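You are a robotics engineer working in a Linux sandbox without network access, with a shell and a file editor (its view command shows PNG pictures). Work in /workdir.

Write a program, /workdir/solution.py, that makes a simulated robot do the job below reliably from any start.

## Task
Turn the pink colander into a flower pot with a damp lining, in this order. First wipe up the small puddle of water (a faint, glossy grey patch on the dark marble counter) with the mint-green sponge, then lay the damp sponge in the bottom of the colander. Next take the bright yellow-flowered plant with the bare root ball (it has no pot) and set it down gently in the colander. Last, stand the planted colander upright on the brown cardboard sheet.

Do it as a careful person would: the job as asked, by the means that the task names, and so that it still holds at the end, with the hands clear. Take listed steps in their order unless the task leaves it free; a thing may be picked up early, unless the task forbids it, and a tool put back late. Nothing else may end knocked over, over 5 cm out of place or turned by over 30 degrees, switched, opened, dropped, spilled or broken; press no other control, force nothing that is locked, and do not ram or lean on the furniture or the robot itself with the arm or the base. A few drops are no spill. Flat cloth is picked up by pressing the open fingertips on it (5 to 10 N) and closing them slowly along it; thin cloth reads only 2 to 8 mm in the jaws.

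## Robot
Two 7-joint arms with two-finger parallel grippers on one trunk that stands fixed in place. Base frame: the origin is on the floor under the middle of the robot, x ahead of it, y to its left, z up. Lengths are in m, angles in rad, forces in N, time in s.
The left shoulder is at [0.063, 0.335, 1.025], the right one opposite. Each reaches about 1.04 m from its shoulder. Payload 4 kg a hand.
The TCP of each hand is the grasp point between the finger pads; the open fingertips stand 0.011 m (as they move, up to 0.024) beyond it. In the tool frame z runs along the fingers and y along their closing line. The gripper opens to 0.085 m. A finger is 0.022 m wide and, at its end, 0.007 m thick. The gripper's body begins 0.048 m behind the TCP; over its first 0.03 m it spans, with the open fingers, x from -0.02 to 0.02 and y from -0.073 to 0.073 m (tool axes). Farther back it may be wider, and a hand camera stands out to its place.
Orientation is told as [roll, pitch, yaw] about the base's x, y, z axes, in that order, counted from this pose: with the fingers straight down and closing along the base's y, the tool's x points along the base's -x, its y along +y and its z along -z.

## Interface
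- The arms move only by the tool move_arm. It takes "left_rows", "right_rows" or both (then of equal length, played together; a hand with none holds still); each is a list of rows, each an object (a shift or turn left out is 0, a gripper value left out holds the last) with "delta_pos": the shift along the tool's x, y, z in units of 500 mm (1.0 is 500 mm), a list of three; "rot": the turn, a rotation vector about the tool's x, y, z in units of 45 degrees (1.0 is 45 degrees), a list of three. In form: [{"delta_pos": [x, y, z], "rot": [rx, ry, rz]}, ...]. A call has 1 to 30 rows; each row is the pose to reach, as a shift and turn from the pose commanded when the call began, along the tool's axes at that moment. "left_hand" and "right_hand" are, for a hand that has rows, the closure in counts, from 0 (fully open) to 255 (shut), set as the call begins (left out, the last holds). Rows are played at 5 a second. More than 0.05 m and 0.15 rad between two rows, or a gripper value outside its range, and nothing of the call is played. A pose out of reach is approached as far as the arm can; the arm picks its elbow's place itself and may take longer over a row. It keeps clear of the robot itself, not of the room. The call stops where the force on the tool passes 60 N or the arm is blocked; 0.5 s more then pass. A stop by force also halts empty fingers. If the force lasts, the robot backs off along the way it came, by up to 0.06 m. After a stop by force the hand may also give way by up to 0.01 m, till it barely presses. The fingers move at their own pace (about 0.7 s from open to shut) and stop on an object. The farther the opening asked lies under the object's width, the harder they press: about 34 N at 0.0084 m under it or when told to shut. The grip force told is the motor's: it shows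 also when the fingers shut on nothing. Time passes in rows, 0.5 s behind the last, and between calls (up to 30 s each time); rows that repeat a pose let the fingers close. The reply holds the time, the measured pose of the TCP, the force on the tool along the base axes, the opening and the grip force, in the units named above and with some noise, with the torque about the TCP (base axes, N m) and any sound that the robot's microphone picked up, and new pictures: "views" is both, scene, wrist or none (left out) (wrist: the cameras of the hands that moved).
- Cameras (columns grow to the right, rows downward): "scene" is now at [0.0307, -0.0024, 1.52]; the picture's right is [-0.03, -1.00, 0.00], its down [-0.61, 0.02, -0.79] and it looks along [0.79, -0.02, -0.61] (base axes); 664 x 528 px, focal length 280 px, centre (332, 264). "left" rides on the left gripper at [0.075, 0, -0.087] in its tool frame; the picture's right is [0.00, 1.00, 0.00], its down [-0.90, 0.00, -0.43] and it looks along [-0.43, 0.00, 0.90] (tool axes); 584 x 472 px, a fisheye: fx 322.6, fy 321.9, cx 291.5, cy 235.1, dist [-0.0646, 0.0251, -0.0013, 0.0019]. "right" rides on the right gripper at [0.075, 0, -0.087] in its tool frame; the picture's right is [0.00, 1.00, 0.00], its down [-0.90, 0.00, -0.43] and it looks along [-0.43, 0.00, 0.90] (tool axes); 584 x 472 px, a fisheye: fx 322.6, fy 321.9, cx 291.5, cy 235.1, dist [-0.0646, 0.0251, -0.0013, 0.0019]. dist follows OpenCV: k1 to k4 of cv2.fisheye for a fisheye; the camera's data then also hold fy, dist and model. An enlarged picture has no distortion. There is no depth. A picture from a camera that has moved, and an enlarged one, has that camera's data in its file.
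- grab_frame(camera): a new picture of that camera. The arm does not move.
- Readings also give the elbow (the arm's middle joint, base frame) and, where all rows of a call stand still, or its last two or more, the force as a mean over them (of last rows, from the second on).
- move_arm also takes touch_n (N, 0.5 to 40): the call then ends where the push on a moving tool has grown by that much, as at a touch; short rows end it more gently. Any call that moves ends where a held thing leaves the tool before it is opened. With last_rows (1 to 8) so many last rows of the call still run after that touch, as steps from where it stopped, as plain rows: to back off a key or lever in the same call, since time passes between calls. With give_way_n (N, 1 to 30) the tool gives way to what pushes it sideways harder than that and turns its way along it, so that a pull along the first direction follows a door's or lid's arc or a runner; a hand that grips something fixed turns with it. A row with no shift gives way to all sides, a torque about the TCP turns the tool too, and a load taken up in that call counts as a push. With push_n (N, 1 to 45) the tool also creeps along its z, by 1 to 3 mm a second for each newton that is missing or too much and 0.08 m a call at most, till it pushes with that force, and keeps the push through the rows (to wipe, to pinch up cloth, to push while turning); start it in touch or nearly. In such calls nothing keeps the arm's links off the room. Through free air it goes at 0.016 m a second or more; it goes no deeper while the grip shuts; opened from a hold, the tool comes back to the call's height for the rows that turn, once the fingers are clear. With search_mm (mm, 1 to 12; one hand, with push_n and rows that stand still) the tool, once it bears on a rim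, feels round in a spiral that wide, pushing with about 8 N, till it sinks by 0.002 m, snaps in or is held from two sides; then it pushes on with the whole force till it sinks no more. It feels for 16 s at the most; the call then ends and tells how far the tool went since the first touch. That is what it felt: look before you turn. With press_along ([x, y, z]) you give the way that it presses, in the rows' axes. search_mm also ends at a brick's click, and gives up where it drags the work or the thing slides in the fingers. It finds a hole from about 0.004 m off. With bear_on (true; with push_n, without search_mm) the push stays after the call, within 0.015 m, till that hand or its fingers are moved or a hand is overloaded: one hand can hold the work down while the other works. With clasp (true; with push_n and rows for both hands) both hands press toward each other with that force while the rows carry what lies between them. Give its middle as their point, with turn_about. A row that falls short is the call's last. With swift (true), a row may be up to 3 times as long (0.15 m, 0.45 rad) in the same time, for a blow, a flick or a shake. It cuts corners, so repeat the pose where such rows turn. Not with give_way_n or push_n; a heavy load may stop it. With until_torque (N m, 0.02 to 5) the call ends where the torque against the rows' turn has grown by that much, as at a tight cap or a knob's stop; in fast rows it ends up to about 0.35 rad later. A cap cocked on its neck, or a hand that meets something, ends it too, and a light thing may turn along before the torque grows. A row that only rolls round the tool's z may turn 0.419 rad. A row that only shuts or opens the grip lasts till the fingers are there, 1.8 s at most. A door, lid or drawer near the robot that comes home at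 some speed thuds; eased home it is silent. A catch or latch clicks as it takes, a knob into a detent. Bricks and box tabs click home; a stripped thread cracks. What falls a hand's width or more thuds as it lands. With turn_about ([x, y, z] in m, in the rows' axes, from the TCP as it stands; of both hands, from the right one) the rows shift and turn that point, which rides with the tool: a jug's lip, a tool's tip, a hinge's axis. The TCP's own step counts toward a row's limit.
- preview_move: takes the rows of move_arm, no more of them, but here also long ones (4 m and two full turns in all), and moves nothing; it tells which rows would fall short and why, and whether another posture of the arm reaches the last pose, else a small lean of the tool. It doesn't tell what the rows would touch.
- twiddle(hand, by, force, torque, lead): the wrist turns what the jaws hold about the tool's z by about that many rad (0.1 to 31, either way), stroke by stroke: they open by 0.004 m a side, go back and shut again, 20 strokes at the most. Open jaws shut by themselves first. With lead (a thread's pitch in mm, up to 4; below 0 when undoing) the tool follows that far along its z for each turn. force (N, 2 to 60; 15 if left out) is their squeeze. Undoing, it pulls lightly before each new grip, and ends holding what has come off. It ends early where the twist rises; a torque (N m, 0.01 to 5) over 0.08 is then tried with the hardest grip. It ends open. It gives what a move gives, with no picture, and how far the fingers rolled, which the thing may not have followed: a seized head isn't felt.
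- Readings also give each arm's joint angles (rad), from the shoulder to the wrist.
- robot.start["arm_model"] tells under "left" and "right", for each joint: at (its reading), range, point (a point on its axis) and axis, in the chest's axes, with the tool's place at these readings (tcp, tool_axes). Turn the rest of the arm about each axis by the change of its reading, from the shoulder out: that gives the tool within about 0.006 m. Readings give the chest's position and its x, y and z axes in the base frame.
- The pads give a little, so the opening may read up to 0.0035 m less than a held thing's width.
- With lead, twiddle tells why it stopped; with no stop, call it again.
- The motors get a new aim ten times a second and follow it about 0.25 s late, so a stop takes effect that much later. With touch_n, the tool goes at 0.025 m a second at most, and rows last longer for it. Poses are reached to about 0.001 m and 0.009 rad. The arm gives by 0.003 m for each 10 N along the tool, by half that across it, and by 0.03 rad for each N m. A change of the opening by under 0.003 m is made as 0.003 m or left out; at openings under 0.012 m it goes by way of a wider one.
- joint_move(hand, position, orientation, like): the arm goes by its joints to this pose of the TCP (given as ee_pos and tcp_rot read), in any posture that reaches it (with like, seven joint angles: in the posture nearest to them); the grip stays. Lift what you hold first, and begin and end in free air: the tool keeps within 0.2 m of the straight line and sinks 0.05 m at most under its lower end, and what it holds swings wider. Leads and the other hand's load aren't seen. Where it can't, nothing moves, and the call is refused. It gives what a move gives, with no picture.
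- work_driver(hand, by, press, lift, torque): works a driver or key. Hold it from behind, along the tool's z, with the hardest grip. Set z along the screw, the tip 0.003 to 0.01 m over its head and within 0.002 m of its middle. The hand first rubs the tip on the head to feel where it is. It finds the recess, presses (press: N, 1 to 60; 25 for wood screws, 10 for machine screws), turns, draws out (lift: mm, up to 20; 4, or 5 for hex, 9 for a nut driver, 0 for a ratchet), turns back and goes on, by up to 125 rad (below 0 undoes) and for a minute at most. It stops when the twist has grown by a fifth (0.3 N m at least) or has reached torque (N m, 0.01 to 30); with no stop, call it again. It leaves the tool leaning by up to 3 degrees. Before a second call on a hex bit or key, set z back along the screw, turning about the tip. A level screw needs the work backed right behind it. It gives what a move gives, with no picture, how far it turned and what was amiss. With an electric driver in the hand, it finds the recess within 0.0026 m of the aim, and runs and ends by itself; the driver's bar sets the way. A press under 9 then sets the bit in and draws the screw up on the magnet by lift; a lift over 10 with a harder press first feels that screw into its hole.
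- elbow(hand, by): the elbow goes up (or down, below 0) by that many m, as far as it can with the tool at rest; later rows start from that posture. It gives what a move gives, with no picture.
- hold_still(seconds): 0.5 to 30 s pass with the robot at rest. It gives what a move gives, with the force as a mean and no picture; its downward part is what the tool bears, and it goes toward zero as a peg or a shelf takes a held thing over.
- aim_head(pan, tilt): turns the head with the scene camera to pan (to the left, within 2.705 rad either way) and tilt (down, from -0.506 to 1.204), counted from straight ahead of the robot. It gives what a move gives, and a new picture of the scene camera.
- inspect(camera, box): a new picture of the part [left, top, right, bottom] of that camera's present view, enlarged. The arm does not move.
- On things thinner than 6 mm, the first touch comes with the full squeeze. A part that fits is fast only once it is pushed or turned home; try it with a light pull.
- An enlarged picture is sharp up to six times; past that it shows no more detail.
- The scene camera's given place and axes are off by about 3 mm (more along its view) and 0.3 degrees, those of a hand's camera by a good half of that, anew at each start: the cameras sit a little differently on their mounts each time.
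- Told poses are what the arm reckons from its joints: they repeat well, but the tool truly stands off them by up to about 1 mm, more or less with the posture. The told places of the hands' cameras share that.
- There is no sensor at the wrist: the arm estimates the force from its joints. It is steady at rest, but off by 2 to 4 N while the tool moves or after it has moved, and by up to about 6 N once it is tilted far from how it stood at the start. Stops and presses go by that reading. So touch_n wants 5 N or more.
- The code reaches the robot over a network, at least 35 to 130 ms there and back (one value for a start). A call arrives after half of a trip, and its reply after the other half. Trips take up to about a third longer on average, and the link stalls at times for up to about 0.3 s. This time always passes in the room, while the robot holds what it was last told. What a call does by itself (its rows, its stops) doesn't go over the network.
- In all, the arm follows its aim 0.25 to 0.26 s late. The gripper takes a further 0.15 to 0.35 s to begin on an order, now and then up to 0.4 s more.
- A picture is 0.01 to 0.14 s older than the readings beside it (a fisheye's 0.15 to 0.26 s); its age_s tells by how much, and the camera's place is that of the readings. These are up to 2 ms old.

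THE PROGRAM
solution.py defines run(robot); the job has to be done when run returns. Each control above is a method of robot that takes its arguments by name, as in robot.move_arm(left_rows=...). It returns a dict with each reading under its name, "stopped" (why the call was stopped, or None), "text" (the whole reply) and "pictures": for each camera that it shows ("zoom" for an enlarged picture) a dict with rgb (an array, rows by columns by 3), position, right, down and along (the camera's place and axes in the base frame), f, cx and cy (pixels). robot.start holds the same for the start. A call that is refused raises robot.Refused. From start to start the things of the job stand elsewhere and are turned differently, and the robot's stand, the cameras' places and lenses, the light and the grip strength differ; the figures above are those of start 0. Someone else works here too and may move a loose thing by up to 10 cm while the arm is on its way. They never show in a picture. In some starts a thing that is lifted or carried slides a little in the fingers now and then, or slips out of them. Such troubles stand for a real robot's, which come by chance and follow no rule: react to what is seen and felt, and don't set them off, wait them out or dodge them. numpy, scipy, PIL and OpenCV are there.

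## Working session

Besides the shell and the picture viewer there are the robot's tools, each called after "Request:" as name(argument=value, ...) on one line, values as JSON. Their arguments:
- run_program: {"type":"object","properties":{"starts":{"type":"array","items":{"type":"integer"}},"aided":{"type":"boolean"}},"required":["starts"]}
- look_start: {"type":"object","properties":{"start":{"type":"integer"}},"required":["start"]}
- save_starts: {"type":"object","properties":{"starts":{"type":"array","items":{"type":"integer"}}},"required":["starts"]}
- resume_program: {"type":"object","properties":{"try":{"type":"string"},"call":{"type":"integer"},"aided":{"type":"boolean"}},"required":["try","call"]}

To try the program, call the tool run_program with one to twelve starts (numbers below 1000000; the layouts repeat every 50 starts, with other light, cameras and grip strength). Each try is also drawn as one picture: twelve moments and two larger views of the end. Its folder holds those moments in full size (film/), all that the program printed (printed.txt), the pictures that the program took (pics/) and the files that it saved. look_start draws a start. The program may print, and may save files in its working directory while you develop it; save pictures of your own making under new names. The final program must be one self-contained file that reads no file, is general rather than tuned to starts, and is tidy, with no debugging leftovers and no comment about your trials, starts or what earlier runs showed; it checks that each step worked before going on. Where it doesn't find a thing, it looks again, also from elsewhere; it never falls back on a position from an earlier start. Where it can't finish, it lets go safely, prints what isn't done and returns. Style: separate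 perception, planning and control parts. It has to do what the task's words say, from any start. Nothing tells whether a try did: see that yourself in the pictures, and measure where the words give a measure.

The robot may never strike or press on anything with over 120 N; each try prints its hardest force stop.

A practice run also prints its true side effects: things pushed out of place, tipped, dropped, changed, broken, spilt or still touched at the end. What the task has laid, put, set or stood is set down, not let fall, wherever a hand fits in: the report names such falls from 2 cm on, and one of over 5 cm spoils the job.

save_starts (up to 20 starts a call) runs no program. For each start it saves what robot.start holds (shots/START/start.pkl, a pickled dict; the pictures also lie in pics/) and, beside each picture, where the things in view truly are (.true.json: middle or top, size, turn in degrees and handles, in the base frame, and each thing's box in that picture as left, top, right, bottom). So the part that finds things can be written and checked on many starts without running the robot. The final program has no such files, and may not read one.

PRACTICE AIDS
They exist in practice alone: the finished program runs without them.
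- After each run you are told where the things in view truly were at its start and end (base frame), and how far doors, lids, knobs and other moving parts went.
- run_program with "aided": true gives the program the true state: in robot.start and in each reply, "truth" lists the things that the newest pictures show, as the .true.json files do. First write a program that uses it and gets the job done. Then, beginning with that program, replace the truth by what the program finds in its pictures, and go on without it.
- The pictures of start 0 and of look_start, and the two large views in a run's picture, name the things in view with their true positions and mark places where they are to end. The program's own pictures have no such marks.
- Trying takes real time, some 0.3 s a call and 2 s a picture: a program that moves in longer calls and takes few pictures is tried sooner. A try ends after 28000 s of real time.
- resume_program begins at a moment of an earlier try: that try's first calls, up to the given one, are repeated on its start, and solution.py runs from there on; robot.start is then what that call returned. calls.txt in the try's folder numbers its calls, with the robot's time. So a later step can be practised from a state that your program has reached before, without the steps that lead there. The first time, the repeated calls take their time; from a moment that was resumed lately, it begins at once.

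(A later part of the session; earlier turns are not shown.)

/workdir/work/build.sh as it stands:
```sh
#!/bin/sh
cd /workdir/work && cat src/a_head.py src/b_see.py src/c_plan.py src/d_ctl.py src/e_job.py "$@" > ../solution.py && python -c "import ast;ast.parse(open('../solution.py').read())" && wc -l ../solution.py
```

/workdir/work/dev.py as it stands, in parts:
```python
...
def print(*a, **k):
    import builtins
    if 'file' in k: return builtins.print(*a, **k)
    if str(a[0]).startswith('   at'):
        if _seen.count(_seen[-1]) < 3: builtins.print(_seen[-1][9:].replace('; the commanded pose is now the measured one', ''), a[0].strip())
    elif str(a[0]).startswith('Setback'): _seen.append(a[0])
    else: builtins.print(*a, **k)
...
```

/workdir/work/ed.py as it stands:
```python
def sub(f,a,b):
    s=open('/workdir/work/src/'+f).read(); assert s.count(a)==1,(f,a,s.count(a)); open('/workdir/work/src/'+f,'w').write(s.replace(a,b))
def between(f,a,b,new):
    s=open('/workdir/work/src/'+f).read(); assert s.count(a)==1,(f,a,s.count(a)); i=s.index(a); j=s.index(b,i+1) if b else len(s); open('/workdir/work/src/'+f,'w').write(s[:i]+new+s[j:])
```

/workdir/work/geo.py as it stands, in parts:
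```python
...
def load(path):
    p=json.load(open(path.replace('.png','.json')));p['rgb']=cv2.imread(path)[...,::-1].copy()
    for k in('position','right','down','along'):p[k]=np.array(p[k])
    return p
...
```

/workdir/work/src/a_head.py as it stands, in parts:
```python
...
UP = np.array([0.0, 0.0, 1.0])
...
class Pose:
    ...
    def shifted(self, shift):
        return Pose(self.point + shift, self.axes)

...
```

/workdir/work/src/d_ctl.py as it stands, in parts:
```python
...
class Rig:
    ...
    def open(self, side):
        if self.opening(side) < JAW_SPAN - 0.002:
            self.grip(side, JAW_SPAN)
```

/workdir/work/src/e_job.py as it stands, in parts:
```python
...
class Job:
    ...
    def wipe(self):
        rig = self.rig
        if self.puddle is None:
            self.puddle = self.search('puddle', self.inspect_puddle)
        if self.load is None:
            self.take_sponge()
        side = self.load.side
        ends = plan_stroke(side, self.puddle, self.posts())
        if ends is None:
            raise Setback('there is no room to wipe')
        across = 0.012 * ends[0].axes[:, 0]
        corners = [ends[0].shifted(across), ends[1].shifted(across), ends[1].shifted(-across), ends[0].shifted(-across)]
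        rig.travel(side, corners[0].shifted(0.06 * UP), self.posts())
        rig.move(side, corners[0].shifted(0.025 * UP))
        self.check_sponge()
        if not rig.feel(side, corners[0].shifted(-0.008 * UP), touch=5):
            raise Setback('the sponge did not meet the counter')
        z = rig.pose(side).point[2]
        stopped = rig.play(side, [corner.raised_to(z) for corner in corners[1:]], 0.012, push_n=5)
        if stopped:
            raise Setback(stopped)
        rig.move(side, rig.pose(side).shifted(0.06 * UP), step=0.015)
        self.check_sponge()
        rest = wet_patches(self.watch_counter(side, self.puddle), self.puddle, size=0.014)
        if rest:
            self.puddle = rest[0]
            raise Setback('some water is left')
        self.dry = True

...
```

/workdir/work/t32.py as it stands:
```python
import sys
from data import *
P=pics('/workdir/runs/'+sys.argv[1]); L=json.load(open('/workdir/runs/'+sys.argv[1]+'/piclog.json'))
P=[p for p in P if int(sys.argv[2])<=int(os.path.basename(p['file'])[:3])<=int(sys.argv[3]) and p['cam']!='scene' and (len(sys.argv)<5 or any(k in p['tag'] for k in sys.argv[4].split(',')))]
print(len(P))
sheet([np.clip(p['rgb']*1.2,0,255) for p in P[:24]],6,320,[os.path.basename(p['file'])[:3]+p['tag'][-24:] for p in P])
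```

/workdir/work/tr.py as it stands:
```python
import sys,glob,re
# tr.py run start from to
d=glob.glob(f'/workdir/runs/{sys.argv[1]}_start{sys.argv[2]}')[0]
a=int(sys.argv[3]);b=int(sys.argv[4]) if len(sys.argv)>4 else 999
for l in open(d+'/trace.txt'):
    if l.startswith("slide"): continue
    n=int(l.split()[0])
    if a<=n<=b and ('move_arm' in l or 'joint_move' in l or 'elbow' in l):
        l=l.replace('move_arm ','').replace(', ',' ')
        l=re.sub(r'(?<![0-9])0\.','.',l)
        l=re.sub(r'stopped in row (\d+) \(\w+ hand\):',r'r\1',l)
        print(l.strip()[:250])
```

Request:
run_program(starts=[53,60,61,62,64,67,70,75,76,63,65,78], aided=true)

```text
start 53: the program ran to its end; ended at 326 s after 161 calls; force stops 0; side effects: none; picture: runs/054_start53/film.png
truly, at the start (base frame, m): mint sponge middle [0.5, -0.32, 0.922]; colander middle [0.469, -0.054, 0.976], turned -88.0 degrees; yellow kalanchoe middle [0.429, 0.388, 1.023], turned -101.0 degrees; spray card top [0.825, 0.074, 0.913], turned 9.0 degrees
truly, at the end (base frame, m): mint sponge middle [0.834, 0.079, 0.961]; colander middle [0.835, 0.079, 0.98], turned -89.0 degrees; yellow kalanchoe middle [0.854, 0.072, 1.083], turned -106.0 degrees; spray card top [0.825, 0.074, 0.913], turned 9.0 degrees; rain boot middle [0.23, -0.9, 1.096], turned -70.0 degrees; lid middle [0.46, -0.75, 1.087], turned 90.0 degrees; spray paint can middle [0.46, -0.75, 0.998], turned 90.0 degrees; cream kalanchoe middle [0.501, 0.748, 1.032], turned 90.0 degrees; nursery pot middle [0.514, 0.635, 0.958], turned 90.0 degrees; nursery pot middle [0.514, 0.746, 0.958], turned 90.0 degrees
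truly, parts that move: plant mister trigger turns from 0 (shut) to 20 (open) degrees: -0 at the start, -0 to -0 on the way, -0 at the end
the plant has slid in the jaws. at 72 pot.check_plant
The job is done.
steps wipe line pot retreat pot stand
END min[0.834, 0.079, 0.961] tNone col[0.835, 0.079, 0.98] t0 yel[0.854, 0.072, 1.083] t4

start 60: the program ran to its end; ended at 327 s after 166 calls; force stops 0; side effects: none; picture: runs/054_start60/film.png
truly, at the start (base frame, m): mint sponge middle [0.5, -0.37, 0.922]; colander middle [0.478, 0.005, 0.976], turned 77.0 degrees; yellow kalanchoe middle [0.572, 0.413, 1.023], turned 158.0 degrees; spray card top [0.871, 0.134, 0.913], turned 98.0 degrees
truly, at the end (base frame, m): mint sponge middle [0.868, 0.13, 0.961]; colander middle [0.869, 0.131, 0.98], turned 74.0 degrees; yellow kalanchoe middle [0.871, 0.113, 1.083], turned 173.0 degrees; spray card top [0.871, 0.134, 0.913], turned 98.0 degrees; lid middle [0.46, -0.8, 1.087], turned 90.0 degrees; rain boot middle [0.23, -0.95, 1.096], turned -70.0 degrees; spray paint can middle [0.46, -0.8, 0.998], turned 90.0 degrees; cream kalanchoe middle [0.501, 0.698, 1.032], turned 90.0 degrees; orange mini rose middle [0.503, 0.818, 1.043], turned 90.0 degrees; nursery pot middle [0.514, 0.696, 0.958], turned 90.0 degrees
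truly, parts that move: plant mister trigger turns from 0 (shut) to 20 (open) degrees: -0 at the start, -0 to -0 on the way, -0 at the end; kitchen scale tare button slides from 0 (shut) to 2 (open) mm: -0 at the start, -0 to -0 on the way, -0 at the end
the plant has slid in the jaws. at 74 pot.check_plant
The job is done.
steps wipe line pot retreat pot stand
END min[0.868, 0.13, 0.961] tNone col[0.869, 0.131, 0.98] t0 yel[0.871, 0.113, 1.083] t4

start 61: the program ran to its end; ended at 320 s after 163 calls; force stops 0; side effects: none; picture: runs/054_start61/film.png
truly, at the start (base frame, m): mint sponge middle [0.45, -0.32, 0.922]; colander middle [0.419, 0.065, 0.976], turned 91.0 degrees; yellow kalanchoe middle [0.414, 0.423, 1.023], turned 68.0 degrees; spray card top [0.808, 0.089, 0.913], turned 1.0 degrees
truly, at the end (base frame, m): mint sponge middle [0.811, 0.096, 0.961]; colander middle [0.812, 0.094, 0.98], turned 87.0 degrees; yellow kalanchoe middle [0.799, 0.099, 1.084], turned 68.0 degrees; spray card top [0.808, 0.089, 0.913], turned 1.0 degrees; lid middle [0.41, -0.75, 1.087], turned 90.0 degrees; rain boot middle [0.18, -0.9, 1.096], turned -70.0 degrees; spray paint can middle [0.41, -0.75, 0.998], turned 90.0 degrees; cream kalanchoe middle [0.451, 0.748, 1.032], turned 90.0 degrees; nursery pot middle [0.464, 0.635, 0.958], turned 90.0 degrees; nursery pot middle [0.464, 0.746, 0.958], turned 90.0 degrees; orange mini rose middle [0.452, 0.868, 1.043], turned 90.0 degrees; leopard print shoe middle [0.46, -0.61, 0.931], turned 65.0 degrees; nursery pot middle [0.464, 0.857, 0.958], turned 90.0 degrees; flower box middle [0.525, 0.746, 0.979], turned 90.0 degrees
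truly, parts that move: left wall cupboard door turns from 0 (shut) to 108 (open) degrees: 0 at the start, 0 to 0 on the way, 0 at the end; plant mister trigger turns from 0 (shut) to 20 (open) degrees: -0 at the start, -0 to -0 on the way, -0 at the end
the plant has slid in the jaws. at 74 pot.check_plant
The job is done.
steps wipe line pot retreat pot stand
END min[0.811, 0.096, 0.961] tNone col[0.812, 0.094, 0.98] t0 yel[0.799, 0.099, 1.084] t4

start 62: the program ran to its end; ended at 244 s after 127 calls; force stops 0; side effects: none; picture: runs/054_start62/film.png
truly, at the start (base frame, m): mint sponge middle [0.45, -0.37, 0.922]; colander middle [0.428, 0.026, 0.976], turned 77.0 degrees; yellow kalanchoe middle [0.507, 0.42, 1.023], turned -108.0 degrees; spray card top [0.805, 0.102, 0.913], turned 91.0 degrees
truly, at the end (base frame, m): mint sponge middle [0.808, 0.109, 0.961]; colander middle [0.811, 0.112, 0.98], turned 117.0 degrees; yellow kalanchoe middle [0.837, 0.125, 1.081], turned -58.0 degrees; spray card top [0.805, 0.102, 0.913], turned 91.0 degrees; lid middle [0.41, -0.8, 1.087], turned 90.0 degrees; rain boot middle [0.18, -0.95, 1.096], turned -70.0 degrees; spray paint can middle [0.41, -0.8, 0.998], turned 90.0 degrees; cream kalanchoe middle [0.451, 0.698, 1.032], turned 90.0 degrees; nursery pot middle [0.464, 0.696, 0.958], turned 90.0 degrees; nursery pot middle [0.464, 0.585, 0.958], turned 90.0 degrees; leopard print shoe middle [0.46, -0.66, 0.931], turned 65.0 degrees; flower box middle [0.525, 0.696, 0.979], turned 90.0 degrees
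truly, parts that move: plant mister trigger turns from 0 (shut) to 20 (open) degrees: -0 at the start, -0 to -0 on the way, -0 at the end; kitchen scale tare button slides from 0 (shut) to 2 (open) mm: -0 at the start, -0 to -0 on the way, -0 at the end
The job is done.
steps wipe line pot stand
END min[0.808, 0.109, 0.961] tNone col[0.811, 0.112, 0.98] t0 yel[0.837, 0.125, 1.081] t8

start 64: the program ran to its end; ended at 787 s after 379 calls; force stops 0; side effects: none; picture: runs/054_start64/film.png
truly, at the start (base frame, m): mint sponge middle [0.5, -0.32, 0.922]; colander middle [0.487, -0.079, 0.976], turned 85.0 degrees; yellow kalanchoe middle [0.409, 0.478, 1.023], turned -165.0 degrees; spray card top [0.835, 0.145, 0.913], turned -77.0 degrees
truly, at the end (base frame, m): mint sponge middle [0.839, 0.14, 0.961]; colander middle [0.838, 0.142, 0.98], turned 76.0 degrees; yellow kalanchoe middle [0.82, 0.156, 1.082], turned 61.0 degrees; spray card top [0.835, 0.145, 0.913], turned -76.0 degrees; rain boot middle [0.23, -0.9, 1.096], turned -70.0 degrees; lid middle [0.46, -0.75, 1.087], turned 90.0 degrees; spray paint can middle [0.46, -0.75, 0.998], turned 90.0 degrees; cream kalanchoe middle [0.501, 0.748, 1.032], turned 90.0 degrees; nursery pot middle [0.514, 0.635, 0.958], turned 90.0 degrees; nursery pot middle [0.514, 0.746, 0.958], turned 90.0 degrees
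truly, parts that move: plant mister trigger turns from 0 (shut) to 20 (open) degrees: -0 at the start, -0 to -0 on the way, -0 at the end; kitchen scale tare button slides from 0 (shut) to 2 (open) mm: -0 at the start, -0 to -0 on the way, -0 at the end; left wall cupboard door turns from 0 (shut) to 108 (open) degrees: 0 at the start, 0 to 0 on the way, 0 at the end
the plant has slid in the jaws. at 74 pot.check_plant
the plant has slid in the jaws. at 109 pot.check_plant
The job is done.
steps wipe line pot retreat pot retreat pot retreat pot retreat pot raise_plant line pot stand
END min[0.839, 0.14, 0.961] tNone col[0.838, 0.142, 0.98] t0 yel[0.82, 0.156, 1.082] t5

start 67: the program ran to its end; ended at 239 s after 125 calls; force stops 0; side effects: none; picture: runs/054_start67/film.png
truly, at the start (base frame, m): mint sponge middle [0.5, -0.37, 0.922]; colander middle [0.508, -0.095, 0.976], turned 166.0 degrees; yellow kalanchoe middle [0.615, 0.206, 1.023], turned 153.0 degrees; spray card top [0.888, -0.088, 0.913], turned -93.0 degrees
truly, at the end (base frame, m): mint sponge middle [0.877, -0.087, 0.961]; colander middle [0.877, -0.088, 0.98], turned 135.0 degrees; yellow kalanchoe middle [0.872, -0.104, 1.082], turned 157.0 degrees; spray card top [0.888, -0.088, 0.913], turned -93.0 degrees; lid middle [0.46, -0.8, 1.087], turned 90.0 degrees; rain boot middle [0.23, -0.95, 1.096], turned -70.0 degrees; spray paint can middle [0.46, -0.8, 0.998], turned 90.0 degrees; cream kalanchoe middle [0.501, 0.698, 1.032], turned 90.0 degrees; orange mini rose middle [0.503, 0.818, 1.043], turned 90.0 degrees; nursery pot middle [0.514, 0.696, 0.958], turned 90.0 degrees
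truly, parts that move: right wall cupboard door turns from 0 (shut) to 108 (open) degrees: 0 at the start, 0 to 0 on the way, 0 at the end; left wall cupboard door turns from 0 (shut) to 108 (open) degrees: 0 at the start, 0 to 0 on the way, 0 at the end
The job is done.
steps wipe line pot stand
END min[0.877, -0.087, 0.961] tNone col[0.877, -0.088, 0.98] t0 yel[0.872, -0.104, 1.082] t5

start 70: the program ran to its end; ended at 252 s after 124 calls; force stops 0; side effects: none; picture: runs/054_start70/film.png
truly, at the start (base frame, m): mint sponge middle [0.5, -0.32, 0.922]; colander middle [0.477, 0.022, 0.976], turned 170.0 degrees; yellow kalanchoe middle [0.61, 0.364, 1.023], turned -145.0 degrees; spray card top [0.876, 0.121, 0.913], turned -84.0 degrees
truly, at the end (base frame, m): mint sponge middle [0.871, 0.127, 0.961]; colander middle [0.872, 0.128, 0.98], turned -143.0 degrees; yellow kalanchoe middle [0.892, 0.133, 1.083], turned -77.0 degrees; spray card top [0.876, 0.121, 0.913], turned -84.0 degrees; rain boot middle [0.23, -0.9, 1.096], turned -70.0 degrees; lid middle [0.46, -0.75, 1.087], turned 90.0 degrees; spray paint can middle [0.46, -0.75, 0.998], turned 90.0 degrees; cream kalanchoe middle [0.501, 0.748, 1.032], turned 90.0 degrees; nursery pot middle [0.514, 0.635, 0.958], turned 90.0 degrees; nursery pot middle [0.514, 0.746, 0.958], turned 90.0 degrees
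truly, parts that move: kitchen scale tare button slides from 0 (shut) to 2 (open) mm: -0 at the start, -0 to -0 on the way, -0 at the end; left wall cupboard door turns from 0 (shut) to 108 (open) degrees: 0 at the start, 0 to 0 on the way, 0 at the end
The job is done.
steps wipe line pot stand
END min[0.871, 0.127, 0.961] tNone col[0.872, 0.128, 0.98] t0 yel[0.892, 0.133, 1.083] t4

start 75: the program ran to its end; ended at 264 s after 137 calls; force stops 0; side effects: none; picture: runs/054_start75/film.png
truly, at the start (base frame, m): mint sponge middle [0.45, -0.37, 0.922]; colander middle [0.402, -0.074, 0.976], turned 94.0 degrees; yellow kalanchoe middle [0.501, 0.379, 1.023], turned 42.0 degrees; spray card top [0.811, 0.11, 0.913], turned 77.0 degrees
truly, at the end (base frame, m): mint sponge middle [0.811, 0.11, 0.961]; colander middle [0.814, 0.115, 0.98], turned 92.0 degrees; yellow kalanchoe middle [0.801, 0.123, 1.084], turned 77.0 degrees; spray card top [0.811, 0.11, 0.913], turned 77.0 degrees; lid middle [0.41, -0.8, 1.087], turned 90.0 degrees; rain boot middle [0.18, -0.95, 1.096], turned -70.0 degrees; spray paint can middle [0.41, -0.8, 0.998], turned 90.0 degrees; cream kalanchoe middle [0.451, 0.698, 1.032], turned 90.0 degrees; nursery pot middle [0.464, 0.696, 0.958], turned 90.0 degrees; nursery pot middle [0.464, 0.585, 0.958], turned 90.0 degrees; leopard print shoe middle [0.46, -0.66, 0.931], turned 65.0 degrees; flower box middle [0.525, 0.696, 0.979], turned 90.0 degrees
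truly, parts that move: plant mister trigger turns from 0 (shut) to 20 (open) degrees: -0 at the start, -0 to -0 on the way, -0 at the end; kitchen scale tare button slides from 0 (shut) to 2 (open) mm: -0 at the start, -0 to -0 on the way, -0 at the end
the sponge did not meet the counter. at 29 wipe
The job is done.
steps wipe retreat wipe line pot stand
END min[0.811, 0.11, 0.961] tNone col[0.814, 0.115, 0.98] t0 yel[0.801, 0.123, 1.084] t2

start 76: the program ran to its end; ended at 318 s after 160 calls; force stops 0; side effects: none; picture: runs/054_start76/film.png
truly, at the start (base frame, m): mint sponge middle [0.45, -0.42, 0.922]; colander middle [0.455, -0.087, 0.976], turned 26.0 degrees; yellow kalanchoe middle [0.43, 0.362, 1.023], turned 41.0 degrees; spray card top [0.823, -0.08, 0.913], turned 90.0 degrees
truly, at the end (base frame, m): mint sponge middle [0.828, -0.082, 0.961]; colander middle [0.83, -0.083, 0.98], turned 66.0 degrees; yellow kalanchoe middle [0.814, -0.086, 1.084], turned 97.0 degrees; spray card top [0.823, -0.08, 0.913], turned 90.0 degrees; lid middle [0.41, -0.85, 1.087], turned 90.0 degrees; rain boot middle [0.18, -1.0, 1.096], turned -70.0 degrees; cream kalanchoe middle [0.451, 0.648, 1.032], turned 90.0 degrees; spray paint can middle [0.41, -0.85, 0.998], turned 90.0 degrees; orange mini rose middle [0.453, 0.768, 1.043], turned 90.0 degrees; nursery pot middle [0.464, 0.646, 0.958], turned 90.0 degrees; nursery pot middle [0.464, 0.757, 0.958], turned 90.0 degrees; leopard print shoe middle [0.46, -0.71, 0.931], turned 65.0 degrees; nursery pot middle [0.464, 0.535, 0.958], turned 90.0 degrees; flower box middle [0.525, 0.646, 0.979], turned 90.0 degrees
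the plant has slid in the jaws. at 73 pot.check_plant
The job is done.
steps wipe line pot retreat pot stand
END min[0.828, -0.082, 0.961] tNone col[0.83, -0.083, 0.98] t0 yel[0.814, -0.086, 1.084] t4

start 63: the program ran to its end; ended at 245 s after 126 calls; force stops 0; side effects: none; picture: runs/054_start63/film.png
truly, at the start (base frame, m): mint sponge middle [0.55, -0.32, 0.922]; colander middle [0.548, -0.013, 0.976], turned 23.0 degrees; yellow kalanchoe middle [0.536, 0.235, 1.023], turned -89.0 degrees; spray card top [0.907, 0.02, 0.913], turned 90.0 degrees
truly, at the end (base frame, m): mint sponge middle [0.887, 0.018, 0.961]; colander middle [0.888, 0.02, 0.98], turned 26.0 degrees; yellow kalanchoe middle [0.907, 0.027, 1.083], turned -67.0 degrees; spray card top [0.907, 0.02, 0.913], turned 90.0 degrees; rain boot middle [0.28, -0.9, 1.096], turned -70.0 degrees; lid middle [0.51, -0.75, 1.087], turned 90.0 degrees; spray paint can middle [0.51, -0.75, 0.998], turned 90.0 degrees
truly, parts that move: left wall cupboard door turns from 0 (shut) to 108 (open) degrees: 0 at the start, 0 to 0 on the way, 0 at the end
The job is done.
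steps wipe line pot stand
END min[0.887, 0.018, 0.961] tNone col[0.888, 0.02, 0.98] t0 yel[0.907, 0.027, 1.083] t2

start 65: the program ran to its end; ended at 318 s after 164 calls; force stops 0; side effects: none; picture: runs/054_start65/film.png
truly, at the start (base frame, m): mint sponge middle [0.45, -0.37, 0.922]; colander middle [0.428, 0.021, 0.976], turned 77.0 degrees; yellow kalanchoe middle [0.43, 0.4, 1.023], turned -87.0 degrees; spray card top [0.765, 0.117, 0.913], turned -95.0 degrees
truly, at the end (base frame, m): mint sponge middle [0.766, 0.124, 0.961]; colander middle [0.766, 0.125, 0.98], turned 78.0 degrees; yellow kalanchoe middle [0.785, 0.127, 1.084], turned -76.0 degrees; spray card top [0.765, 0.117, 0.913], turned -95.0 degrees; lid middle [0.41, -0.8, 1.087], turned 90.0 degrees; rain boot middle [0.18, -0.95, 1.096], turned -70.0 degrees; spray paint can middle [0.41, -0.8, 0.998], turned 90.0 degrees; cream kalanchoe middle [0.451, 0.698, 1.032], turned 90.0 degrees; nursery pot middle [0.464, 0.696, 0.958], turned 90.0 degrees; nursery pot middle [0.464, 0.585, 0.958], turned 90.0 degrees; leopard print shoe middle [0.46, -0.66, 0.931], turned 65.0 degrees; flower box middle [0.525, 0.696, 0.979], turned 90.0 degrees
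truly, parts that move: plant mister trigger turns from 0 (shut) to 20 (open) degrees: -0 at the start, -0 to -0 on the way, -0 at the end; kitchen scale tare button slides from 0 (shut) to 2 (open) mm: -0 at the start, -0 to -0 on the way, -0 at the end
the plant has slid in the jaws. at 74 pot.check_plant
The job is done.
steps wipe line pot retreat pot stand
END min[0.766, 0.124, 0.961] tNone col[0.766, 0.125, 0.98] t0 yel[0.785, 0.127, 1.084] t3

start 78: the program ran to its end; ended at 248 s after 124 calls; force stops 0; side effects: none; picture: runs/054_start78/film.png
truly, at the start (base frame, m): mint sponge middle [0.55, -0.37, 0.922]; colander middle [0.537, -0.025, 0.976], turned -179.0 degrees; yellow kalanchoe middle [0.562, 0.35, 1.023], turned 149.0 degrees; spray card top [0.909, 0.079, 0.913], turned -92.0 degrees
truly, at the end (base frame, m): mint sponge middle [0.896, 0.082, 0.961]; colander middle [0.9, 0.081, 0.98], turned -151.0 degrees; yellow kalanchoe middle [0.913, 0.065, 1.083], turned -161.0 degrees; spray card top [0.909, 0.079, 0.913], turned -92.0 degrees; rain boot middle [0.28, -0.95, 1.096], turned -70.0 degrees; lid middle [0.51, -0.8, 1.087], turned 90.0 degrees; spray paint can middle [0.51, -0.8, 0.998], turned 90.0 degrees; cream kalanchoe middle [0.551, 0.698, 1.032], turned 90.0 degrees
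The job is done.
steps wipe line pot stand
END min[0.896, 0.082, 0.961] tNone col[0.9, 0.081, 0.98] t0 yel[0.913, 0.065, 1.083] t6
```

```bash
cd /workdir/work; python tr.py 054 75 14 50 | cut -c1-230; echo; grep -E "^slide [\[]" ../runs/054_start65/trace.txt; echo; grep -E "^slide [\[]" ../runs/054_start64/trace.txt; python t32.py 054_start75 0 70 sponge,wipe
```

```text
14 31.4 wipe.search.inspect_puddle joint_move r [.2182 -.6868 1.2808] F [.4 1.3 .3] w .0852 g .1 q [-1.1 -.1 .1 1.2 .0 1.6 .0] | mi[.45 -.37 .922]  t
16 34.9 wipe.take_sponge joint_move r [.3659 -.5501 1.2392] F [-.3 1.7 -.1] w .0852 g .1 q [-.6 -.1 .0 1.4 .0 1.5 -.3] | mi[.45 -.37 .922]  t
17 37.0 wipe.take_sponge joint_move r [.4528 -.3666 1.0838] F [.8 .5 2.0] w .0852 g .0 q [-.1 .2 -.1 1.5 .0 1.4 -.5] | mi[.45 -.37 .922]  t
19 39.2 wipe.take_sponge r [.449 -.3699 .9938] F [.8 -1.3 -.2] w .0852 g .0 q [-.1 .3 -.0 1.7 .0 1.1 -.5] | mi[.45 -.37 .922]  t
21 40.4 wipe.take_sponge r [.4503 -.3693 .965] F [-.5 -.7 .6] w .0852 g .0 q [-.1 .3 .0 1.8 .0 1.1 -.5] | mi[.45 -.37 .922]  t
22 42.8 wipe.take_sponge r [.4502 -.3697 .9336] F [-.7 -.1 -.5] w .0852 g .1 q [-.1 .3 .0 1.9 -.0 1.0 -.5] | mi[.45 -.37 .922]  t
23 44.7 wipe.take_sponge r [.4503 -.3695 .9346] F [1.1 -.5 3.3] w .0536 g 4.7 q [-.1 .3 .0 1.8 -.0 1.0 -.5] | mi[.451 -.369 .922]  t
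24 45.9 wipe.take_sponge r [.4494 -.3695 .973] F [1.6 .5 2.2] w .0536 g 3.5 q [-.1 .3 .0 1.8 -.0 1.1 -.5] | mi[.45 -.369 .957]  t
26 48.4 wipe joint_move r [.6063 -.2988 .994] F [1.6 -.6 .1] w .0536 g 3.8 q [.0 .6 -.0 1.2 .0 1.4 -.1] | mi[.606 -.298 .978]  t
27 49.3 wipe r [.6058 -.2991 .9584] F [1.0 .3 2.5] w .0536 g 3.3 q [.1 .6 .0 1.3 -.0 1.2 -.1] | mi[.606 -.299 .943]  t
29 51.7 wipe r [.6068 -.2993 .9311] F [.4 -.7 6.6] w .0544 g 5.2 q [.1 .7 .0 1.3 .0 1.2 -.1] | mi[.607 -.299 .922]  t
30 54.5 retreat r [.6061 -.2993 1.0267] F [.8 2.5 -1.1] w .0536 g 3.2 q [.1 .6 .0 1.1 -.0 1.5 -.1] | co[.402 -.074 .976] 94.0 t0 ye[.501 .379 1.023] 42.0 t0
33 57.2 wipe joint_move r [.6054 -.2993 .994] F [1.4 .2 -.1] w .0536 g 3.5 q [.1 .6 .0 1.2 -.0 1.4 -.1] | mi[.606 -.299 .979]  t
34 58.1 wipe r [.6065 -.2978 .9589] F [-.1 -.8 -1.4] w .0536 g 3.9 q [.1 .6 .0 1.3 .0 1.3 -.1] | mi[.607 -.298 .944]  t
36 60.6 wipe r [.6064 -.2995 .9332] F [.4 1.1 1.7] w .0536 g 3.8 q [.1 .6 .0 1.3 .0 1.2 -.1] | mi[.607 -.299 .922]  t STOP r9 the force on the tool changed by as much as was asked; the
37 66.5 wipe r [.5817 -.3019 .9306] F [-.3 -3.4 5.9] w .054 g 4.4 q [.1 .6 .0 1.4 .0 1.1 -.1] | mi[.582 -.303 .922]  t
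38 68.3 wipe r [.582 -.299 .9899] F [.1 1.8 .5] w .0536 g 3.9 q [.1 .6 -.0 1.3 -.0 1.3 -.1] | mi[.582 -.299 .976]  t
40 73.3 wipe.watch_counter joint_move r [.3846 -.42 1.0799] F [-.7 .4 1.6] w .0536 g 4.0 q [-.8 -.2 -.0 2.1 -.7 1.0 1.4] | mi[.393 -.417 1.068]  t
45 77.6 line joint_move r [.4111 -.2553 1.1475] F [.0 1.4 -.7] w .0536 g 3.4 q [-.1 -.1 -.0 1.7 -.3 1.3 1.0] | mi[.415 -.251 1.134]  t co[.402 -.074 .976] 94.0 t0
46 80.1 line joint_move r [.4025 -.07 1.1099] F [-.1 -.3 .3] w .0536 g 4.2 q [.6 .3 -.0 1.3 .0 1.5 .7] | mi[.402 -.069 1.095]  t co[.402 -.074 .976] 94.0 t0
49 83.5 line r [.399 -.0792 .9949] F [1.0 -.4 1.0] w .0536 g 4.0 q [.6 .3 -.1 1.6 .0 1.2 .7] | mi[.399 -.079 .98]  t co[.402 -.074 .976] 94.0 t0
50 86.2 line r [.4001 -.0778 .9653] F [-.2 -.1 5.1] w .0536 g 4.1 q [.6 .4 -.0 1.7 .0 1.1 .7] | mi[.4 -.077 .957]  t co[.402 -.074 .976] 94.0 t0 STOP r9 the force on the tool changed by as much as was asked; the

slide [-21.5   9.5  17.2] 0.49 387
slide [-21.7   9.4  17.6] 0.49 387
slide [-0.1 -0.2  0.2] 1.0 135
slide [-0.4 -0.4  0.7] 1.0 135
slide [-0.1 -0.2  0.4] 1.0 135

slide [-14.6   2.8  11.8] 0.73 629
slide [-0.1  0.4 -0.3] 0.91 629
slide [-1.5 -2.1  4.5] 0.64 442
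slide [-0.4  0.   0.6] 0.77 442
slide [ -0.1 -12.7  33.5] 0.69 407
slide [-0.5  0.1  0.6] 0.87 407
slide [ -0.3 -13.   34.7] 0.65 360
slide [-0.2  1.  -0.7] 0.83 360
slide [-0.  -0.2  0.2] 0.99 281
slide [-0.1 -0.2  0.2] 0.99 281
slide [-0.1 -0.2  0.3] 0.99 281
slide [ 0.1 -0.   0.3] 0.97 1110
slide [-0.  -0.  -0.1] 0.98 1189
slide [-0.1 -0.3  0.5] 0.96 1189
slide [-0.  -0.1  0.3] 0.98 1189
12
```

View /workdir/work/a.png

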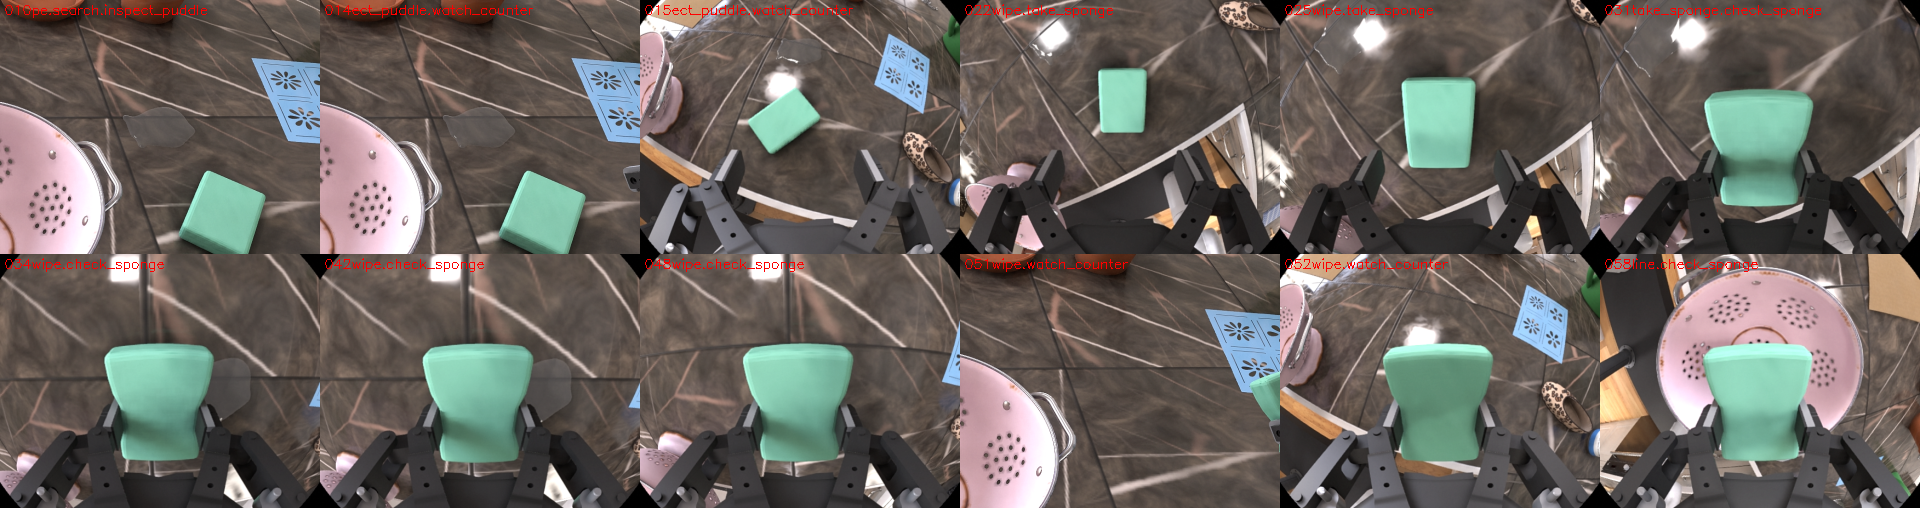

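```bash
cd /workdir/work; grep -n "leave_plant" ../runs/054_start64/trace.txt | head -1 | cut -c1-30; python tr.py 054 64 195 232 | cut -c1-250 | sed 's/ q \[[^]]*\]//'; python t29.py 054 2>&1 | tail -20
```

```text
259:222 445.9 pot.leave_plant 
196 391.2 locate_plant.search.inspect_plant joint_move r [.6083 -.3406 1.2629] F [.3 -.7 .6] w .0851 g .1 | co[.487 -.079 .976] 85.0 t0 ye[.413 .489 1.023] -164.0 t0
197 394.7 locate_plant.search.inspect_plant joint_move r [.4443 .2293 1.2804] F [3.8 1.9 1.5] w .0851 g .1 | co[.487 -.079 .976] 85.0 t0 ye[.413 .489 1.023] -164.0 t0
199 397.6 locate_plant.search.inspect_plant joint_move r [.6108 -.3414 1.2616] F [1.7 .8 1.9] w .0851 g .0 | co[.487 -.079 .976] 85.0 t0 ye[.413 .489 1.023] -164.0 t0
200 400.4 locate_plant.search.inspect_plant joint_move r [.2184 -.6863 1.2799] F [1.1 -1.8 1.0] w .0851 g .0 | co[.487 -.079 .976] 85.0 t0 ye[.413 .489 1.023] -164.0 t0
201 403.8 pot.take_plant joint_move r [.4582 -.7106 1.2854] F [.7 -1.5 1.9] w .0851 g .0 | co[.487 -.079 .976] 85.0 t0 ye[.413 .489 1.023] -164.0 t0
202 406.9 pot.take_plant joint_move r [.7173 -.4797 1.3093] F [1.4 -.9 4.2] w .0851 g .0 | co[.487 -.079 .976] 85.0 t0 ye[.413 .489 1.023] -164.0 t0
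203 409.2 pot.take_plant joint_move r [.7695 -.008 1.1921] F [3.0 -.1 4.8] w .0851 g .0 | co[.487 -.079 .976] 85.0 t0 ye[.413 .489 1.023] -164.0 t0
204 412.2 pot.take_plant joint_move r [.3971 .3827 1.0251] F [2.5 2.4 2.7] w .0851 g .0 | co[.487 -.079 .976] 85.0 t0 ye[.413 .489 1.023] -164.0 t0
206 414.4 pot.take_plant r [.406 .4456 .963] F [2.8 1.7 3.6] w .0851 g .1 | co[.487 -.079 .976] 85.0 t0 ye[.413 .489 1.023] -164.0 t0
208 416.1 pot.take_plant r [.4047 .445 .9625] F [3.8 2.8 3.7] w .0851 g .0 | co[.487 -.079 .976] 85.0 t0 ye[.413 .489 1.023] -164.0 t0
209 421.3 pot.take_plant r [.4102 .5061 .9537] F [5.0 1.9 1.9] w .0851 g .1 | co[.487 -.079 .976] 85.0 t0 ye[.415 .494 1.024] -162.0 t2
210 423.1 pot.take_plant.grip_ball r [.41 .506 .9526] F [4.3 1.4 3.6] w .0812 g 34.5 | co[.487 -.079 .976] 85.0 t0 ye[.415 .493 1.023] -163.0 t0
211 424.5 pot.take_plant.grip_ball r [.4102 .506 .9528] F [4.7 2.3 3.4] w .0812 g 21.8 | co[.487 -.079 .976] 85.0 t0 ye[.416 .493 1.023] -163.0 t0
213 425.8 pot.take_plant r [.4105 .5056 .9647] F [4.0 2.6 -.5] w .0812 g 22.2 | co[.487 -.079 .976] 85.0 t0 ye[.416 .493 1.035] -163.0 t1
214 429.7 pot.take_plant r [.4098 .5074 1.1304] F [5.1 3.4 .5] w .0812 g 22.1 | co[.487 -.079 .976] 85.0 t0 ye[.414 .474 1.193] -163.0 t18
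216 436.4 pot r [.4947 -.0689 1.1276] F [2.6 4.3 3.0] w .0812 g 22.2 | co[.487 -.079 .976] 85.0 t0 ye[.481 -.1 1.19] 167.0 t18
219 442.0 pot r [.4958 -.0682 1.0353] F [1.8 2.1 1.0] w .0812 g 22.2 | co[.487 -.079 .976] 85.0 t0 ye[.502 -.069 1.106] 167.0 t12
220 443.8 pot r [.4957 -.0671 1.0198] F [4.1 1.2 3.7] w .0812 g 22.3 | co[.487 -.079 .976] 85.0 t0 ye[.503 -.067 1.091] 167.0 t13
222 445.9 pot.leave_plant r [.4957 -.0669 1.0195] F [2.8 1.5 5.2] w .0851 g .1 | co[.487 -.079 .976] 85.0 t0 ye[.504 -.067 1.086] 168.0 t14
223 449.3 pot.leave_plant r [.4686 -.1059 1.0418] F [1.5 2.4 1.8] w .0851 g .1 | co[.485 -.084 .976] 84.0 t0 ye[.489 -.07 1.085] 168.0 t13
224 452.7 pot.leave_plant r [.4687 -.1068 1.0217] F [2.2 1.9 5.3] w .0851 g .0 | co[.485 -.084 .976] 84.0 t0 ye[.489 -.07 1.085] 168.0 t13 STOP r13 the force on the tool changed by as much as was asked; the
226 457.7 pot.leave_plant r [.4608 -.1173 1.0521] F [3.2 3.5 1.1] w .0851 g .6 | co[.485 -.084 .976] 84.0 t0 ye[.412 -.062 1.066] 171.0 t40
228 459.5 pot.leave_plant.grip_ball r [.4603 -.1176 1.0526] F [1.7 2.9 4.0] w .0707 g 1.6 | co[.485 -.084 .976] 84.0 t0 ye[.418 -.064 1.063] 177.0 t38
229 461.3 pot.leave_plant.grip_ball r [.4612 -.1172 1.0519] F [2.5 2.2 2.4] w .0851 g .0 | co[.485 -.084 .976] 84.0 t0 ye[.404 -.069 1.059] 158.0 t45
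230 463.7 pot.leave_plant r [.4242 -.1694 1.1025] F [2.9 1.9 2.0] w .0851 g .0 | co[.485 -.084 .976] 84.0 t0 ye[.404 -.069 1.059] 158.0 t45
231 465.8 pot.leave_plant r [.4135 -.1858 1.2021] F [1.5 1.9 1.4] w .0851 g .0 | co[.485 -.084 .976] 84.0 t0 ye[.404 -.069 1.059] 158.0 t45
232 470.1 survey.clear_hands joint_move r [.3284 -.2535 1.4772] F [4.2 1.0 3.9] w .0851 g .0 |
```

```bash
cd /workdir/work; cat > /tmp/e.py <<'E'
from ed import *
sub('e_job.py','corners[0].shifted(-0.008 * UP), touch=5','corners[0].shifted(-0.012 * UP), touch=5')
E
PYTHONPATH=. python /tmp/e.py; cat > /tmp/t.py <<'E'
import glob,json,os,numpy as np
n=0;lay=set()
for d in sorted(glob.glob('/workdir/runs/0[2-5]*')):
    f=d+'/piclog.json'
    if not os.path.exists(f): continue
    L=json.load(open(f))
    if not L or not L[0]['truth'] or L[0]['t'] is None or L[0]['t']>60: continue
    n+=1; lay.add(int(d.split('start')[1]))
    first={}
    for name,stop in (('mint sponge','check_sponge'),('colander','check_plant'),('yellow kalanchoe','take_plant'),('spray card','carry')):
        cnt=0
        for e in L:
            if stop in e['tag']:
                cnt+=1
                if name!='yellow kalanchoe' or cnt>2: break
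            t=e['truth'].get(name)
            if not t: continue
            p=np.array(t.get('centre') or t.get('top'))
            first.setdefault(name,p)
            if np.linalg.norm((p-first[name])[:2])>0.012:
                print(os.path.basename(d),name,e['n'],e['tag'],first[name],p); break
print(n,sorted(lay))
E
python /tmp/t.py | cut -c1-200
```

```text
020_start1 colander 74 stand [ 0.555 -0.087  0.976] [0.912 0.087 1.   ]
020_start5 colander 74 stand [ 0.557 -0.184  0.976] [ 0.881 -0.036  0.996]
021_start1 colander 75 stand [ 0.555 -0.087  0.976] [0.913 0.086 0.997]
021_start2 colander 76 stand [ 0.442 -0.058  0.976] [0.848 0.172 0.99 ]
021_start5 colander 75 stand [ 0.557 -0.184  0.976] [ 0.879 -0.032  0.999]
021_start6 colander 75 stand [ 0.534 -0.009  0.976] [0.884 0.016 0.999]
023_start0 colander 76 pot [ 0.539 -0.148  0.976] [ 0.496 -0.288  0.976]
023_start0 yellow kalanchoe 63 pot.check_colander [0.723 0.355 1.023] [ 0.565 -0.135  1.184]
023_start4 yellow kalanchoe 66 pot.check_colander [0.482 0.351 1.023] [0.521 0.063 1.184]
023_start6 yellow kalanchoe 64 pot.check_colander [0.491 0.309 1.023] [0.54  0.    1.188]
024_start0 colander 104 survey.search.views [ 0.539 -0.148  0.976] [0.889 0.017 0.98 ]
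024_start0 yellow kalanchoe 67 pot [0.723 0.355 1.023] [ 0.567 -0.129  1.183]
024_start1 colander 105 survey.search.views [ 0.555 -0.087  0.976] [0.914 0.088 0.98 ]
024_start1 yellow kalanchoe 70 pot [0.505 0.403 1.023] [ 0.581 -0.052  1.184]
024_start2 colander 107 survey.search.views [ 0.442 -0.058  0.976] [0.85  0.172 0.98 ]
024_start2 yellow kalanchoe 69 pot [0.506 0.363 1.023] [ 0.439 -0.025  1.185]
024_start4 colander 109 survey.search.views [0.507 0.029 0.976] [0.891 0.205 0.98 ]
024_start4 yellow kalanchoe 71 pot [0.482 0.351 1.023] [0.524 0.068 1.184]
024_start5 colander 105 survey.search.views [ 0.557 -0.184  0.976] [ 0.881 -0.033  0.98 ]
024_start5 yellow kalanchoe 69 pot [0.595 0.334 1.023] [ 0.569 -0.172  1.187]
024_start6 yellow kalanchoe 69 pot [0.491 0.309 1.023] [0.545 0.005 1.187]
027_start0 colander 104 survey.search.views [ 0.539 -0.148  0.976] [0.888 0.015 0.98 ]
027_start0 yellow kalanchoe 67 pot [0.723 0.355 1.023] [ 0.567 -0.132  1.185]
027_start1 colander 105 survey.search.views [ 0.555 -0.087  0.976] [0.915 0.089 0.98 ]
027_start1 yellow kalanchoe 70 pot [0.505 0.403 1.023] [ 0.582 -0.054  1.186]
027_start2 colander 108 survey.search.views [ 0.442 -0.058  0.976] [0.849 0.175 0.98 ]
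027_start2 yellow kalanchoe 69 pot [0.506 0.363 1.023] [ 0.439 -0.027  1.184]
027_start4 colander 109 survey.search.views [0.507 0.029 0.976] [0.893 0.205 0.98 ]
027_start4 yellow kalanchoe 71 pot [0.482 0.351 1.023] [0.524 0.065 1.184]
027_start5 colander 104 survey.search.views [ 0.557 -0.184  0.976] [ 0.879 -0.035  0.98 ]
027_start5 yellow kalanchoe 69 pot [0.595 0.334 1.023] [ 0.568 -0.175  1.186]
027_start6 colander 104 survey.search.views [ 0.534 -0.009  0.976] [0.885 0.019 0.98 ]
027_start6 yellow kalanchoe 69 pot [0.491 0.309 1.023] [0.543 0.002 1.188]
027_start7 yellow kalanchoe 69 pot [0.419 0.289 1.023] [ 0.463 -0.075  1.187]
027_start8 colander 109 survey.search.views [ 0.469 -0.07   0.976] [0.854 0.093 0.98 ]
027_start8 yellow kalanchoe 70 pot [0.634 0.395 1.023] [ 0.471 -0.056  1.184]
031_start11 yellow kalanchoe 69 pot [0.414 0.423 1.023] [0.417 0.088 1.193]
031_start12 yellow kalanchoe 70 pot [0.507 0.42  1.023] [0.46  0.054 1.173]
031_start5 colander 109 survey.search.views [ 0.557 -0.184  0.976] [ 0.881 -0.032  0.98 ]
031_start5 yellow kalanchoe 69 pot [0.595 0.334 1.023] [ 0.564 -0.181  1.187]
031_start6 colander 109 survey.search.views [ 0.534 -0.009  0.976] [0.885 0.018 0.98 ]
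031_start6 yellow kalanchoe 69 pot [0.491 0.309 1.023] [ 0.537 -0.005  1.188]
031_start8 colander 109 survey.search.views [ 0.469 -0.07   0.976] [0.854 0.095 0.98 ]
031_start8 yellow kalanchoe 69 pot [0.634 0.395 1.023] [ 0.464 -0.062  1.182]
031_start9 colander 108 survey.search.views [ 0.479 -0.059  0.976] [0.848 0.16  0.98 ]
031_start9 yellow kalanchoe 69 pot [0.571 0.353 1.023] [ 0.489 -0.023  1.186]
040_start10 colander 109 stand.carry_colander [0.478 0.005 0.976] [0.875 0.132 0.997]
040_start11 colander 112 stand.carry_colander [0.419 0.065 0.976] [0.8   0.101 0.995]
040_start7 colander 110 stand.carry_colander [ 0.466 -0.1    0.976] [0.864 0.052 0.997]
043_start0 colander 145 survey.search.views [ 0.539 -0.148  0.976] [ 0.589 -0.138  0.976]
043_start1 colander 212 stand.carry_colander [ 0.555 -0.087  0.976] [0.913 0.088 0.999]
043_start2 colander 218 raise_plant.take_plant [ 0.442 -0.058  0.976] [ 0.452 -0.047  0.976]
043_start4 colander 282 stand.carry_colander [0.507 0.029 0.976] [0.892 0.206 0.996]
043_start5 colander 152 survey.search.views [ 0.557 -0.184  0.976] [ 0.583 -0.464  0.976]
043_start6 colander 83 survey.search.views [ 0.534 -0.009  0.976] [ 0.33  -0.212  0.09 ]
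045_start0 colander 105 stand.carry_colander [ 0.539 -0.148  0.976] [0.89  0.018 0.997]
045_start1 colander 107 stand.carry_colander [ 0.555 -0.087  0.976] [0.912 0.086 0.995]
045_start13 colander 129 stand.carry_colander [ 0.548 -0.013  0.976] [0.891 0.026 0.996]
045_start14 colander 146 stand.carry_colander [ 0.487 -0.079  0.976] [0.843 0.149 0.996]
045_start15 colander 112 stand.carry_colander [0.428 0.021 0.976] [0.77  0.122 0.997]
045_start16 colander 108 stand.carry_colander [ 0.465 -0.056  0.976] [0.83  0.051 1.001]
045_start2 colander 110 stand.carry_colander [ 0.442 -0.058  0.976] [0.847 0.17  0.99 ]
045_start4 colander 109 stand.carry_colander [0.507 0.029 0.976] [0.892 0.206 0.997]
045_start5 colander 107 stand.carry_colander [ 0.557 -0.184  0.976] [ 0.877 -0.032  0.996]
045_start6 colander 107 stand.carry_colander [ 0.534 -0.009  0.976] [0.885 0.02  0.999]
045_start8 colander 108 stand.carry_colander [ 0.469 -0.07   0.976] [0.854 0.094 0.995]
045_start9 colander 107 stand.carry_colander [ 0.479 -0.059  0.976] [0.846 0.159 0.997]
046_start17 colander 176 stand.carry_colander [ 0.508 -0.095  0.976] [ 0.896 -0.087  1.   ]
046_start18 colander 108 stand.carry_colander [ 0.547 -0.077  0.976] [ 0.902 -0.063  0.996]
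046_start19 colander 112 stand.carry_colander [ 0.431 -0.03   0.976] [0.804 0.095 1.   ]
046_start20 colander 162 stand.carry_colander [0.477 0.022 0.976] [0.874 0.122 0.995]
046_start21 colander 128 stand.carry_colander [0.476 0.017 0.976] [0.869 0.    0.998]
046_start22 colander 111 stand.carry_colander [0.412 0.079 0.976] [0.799 0.05  0.999]
046_start23 colander 111 stand.carry_colander [ 0.454 -0.042  0.976] [ 0.82  -0.031  0.997]
046_start24 colander 108 stand.carry_colander [ 0.513 -0.061  0.976] [ 0.884 -0.103  0.997]
046_start25 colander 225 stand.carry_colander [ 0.402 -0.074  0.976] [0.802 0.11  0.993]
046_start27 colander 107 stand.carry_colander [0.478 0.022 0.976] [0.839 0.019 0.994]
046_start28 colander 106 stand.carry_colander [ 0.537 -0.025  0.976] [0.91  0.089 0.997]
047_start10 yellow kalanchoe 19 pot [0.572 0.413 1.023] [0.56  0.406 1.067]
047_start11 yellow kalanchoe 20 pot [0.414 0.423 1.023] [0.404 0.411 1.076]
047_start12 yellow kalanchoe 23 pot [0.507 0.42  1.023] [0.562 0.225 1.212]
047_start14 yellow kalanchoe 19 pot [0.409 0.478 1.023] [0.4   0.466 1.068]
047_start17 yellow kalanchoe 18 pot [0.615 0.206 1.023] [0.597 0.202 1.068]
047_start20 yellow kalanchoe 18 pot [0.61  0.364 1.023] [0.593 0.356 1.072]
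047_start25 yellow kalanchoe 19 pot [0.501 0.379 1.023] [0.488 0.366 1.071]
047_start26 yellow kalanchoe 18 pot [0.43  0.361 1.023] [0.422 0.351 1.067]
047_start3 yellow kalanchoe 19 pot [0.429 0.388 1.023] [0.418 0.374 1.072]
048_start11 yellow kalanchoe 20 pot [0.414 0.423 1.023] [0.405 0.408 1.07 ]
048_start12 yellow kalanchoe 19 pot [0.507 0.42  1.023] [0.495 0.409 1.073]
048_start14 yellow kalanchoe 19 pot [0.409 0.478 1.023] [0.398 0.464 1.068]
048_start17 yellow kalanchoe 18 pot [0.615 0.206 1.023] [0.598 0.201 1.068]
048_start25 yellow kalanchoe 19 pot [0.501 0.379 1.023] [0.486 0.365 1.07 ]
048_start26 yellow kalanchoe 18 pot [0.43  0.361 1.023] [0.421 0.345 1.072]
048_start3 yellow kalanchoe 19 pot [0.429 0.388 1.023] [0.418 0.374 1.071]
049_start11 yellow kalanchoe 25 pot [0.414 0.423 1.023] [0.465 0.222 1.214]
049_start12 yellow kalanchoe 24 pot [0.507 0.42  1.023] [0.559 0.221 1.216]
049_start14 yellow kalanchoe 24 pot [0.409 0.478 1.023] [0.456 0.281 1.215]
049_start17 yellow kalanchoe 23 pot [0.615 0.206 1.023] [0.667 0.007 1.201]
049_start26 yellow kalanchoe 23 pot [0.43  0.361 1.023] [0.481 0.163 1.213]
049_start3 yellow kalanchoe 24 pot [0.429 0.388 1.023] [0.478 0.19  1.215]
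051_start5 colander 146 survey.search.views [ 0.557 -0.184  0.976] [ 0.55  -0.172  0.976]
129 [0, 1, 2, 3, 4, 5, 6, 7, 8, 9, 10, 11, 12, 13, 14, 15, 16, 17, 18, 19, 20, 21, 22, 23, 24, 25, 26, 27, 28, 29, 53, 60, 61, 62, 63, 64, 65, 67, 70, 75, 76, 78]
```

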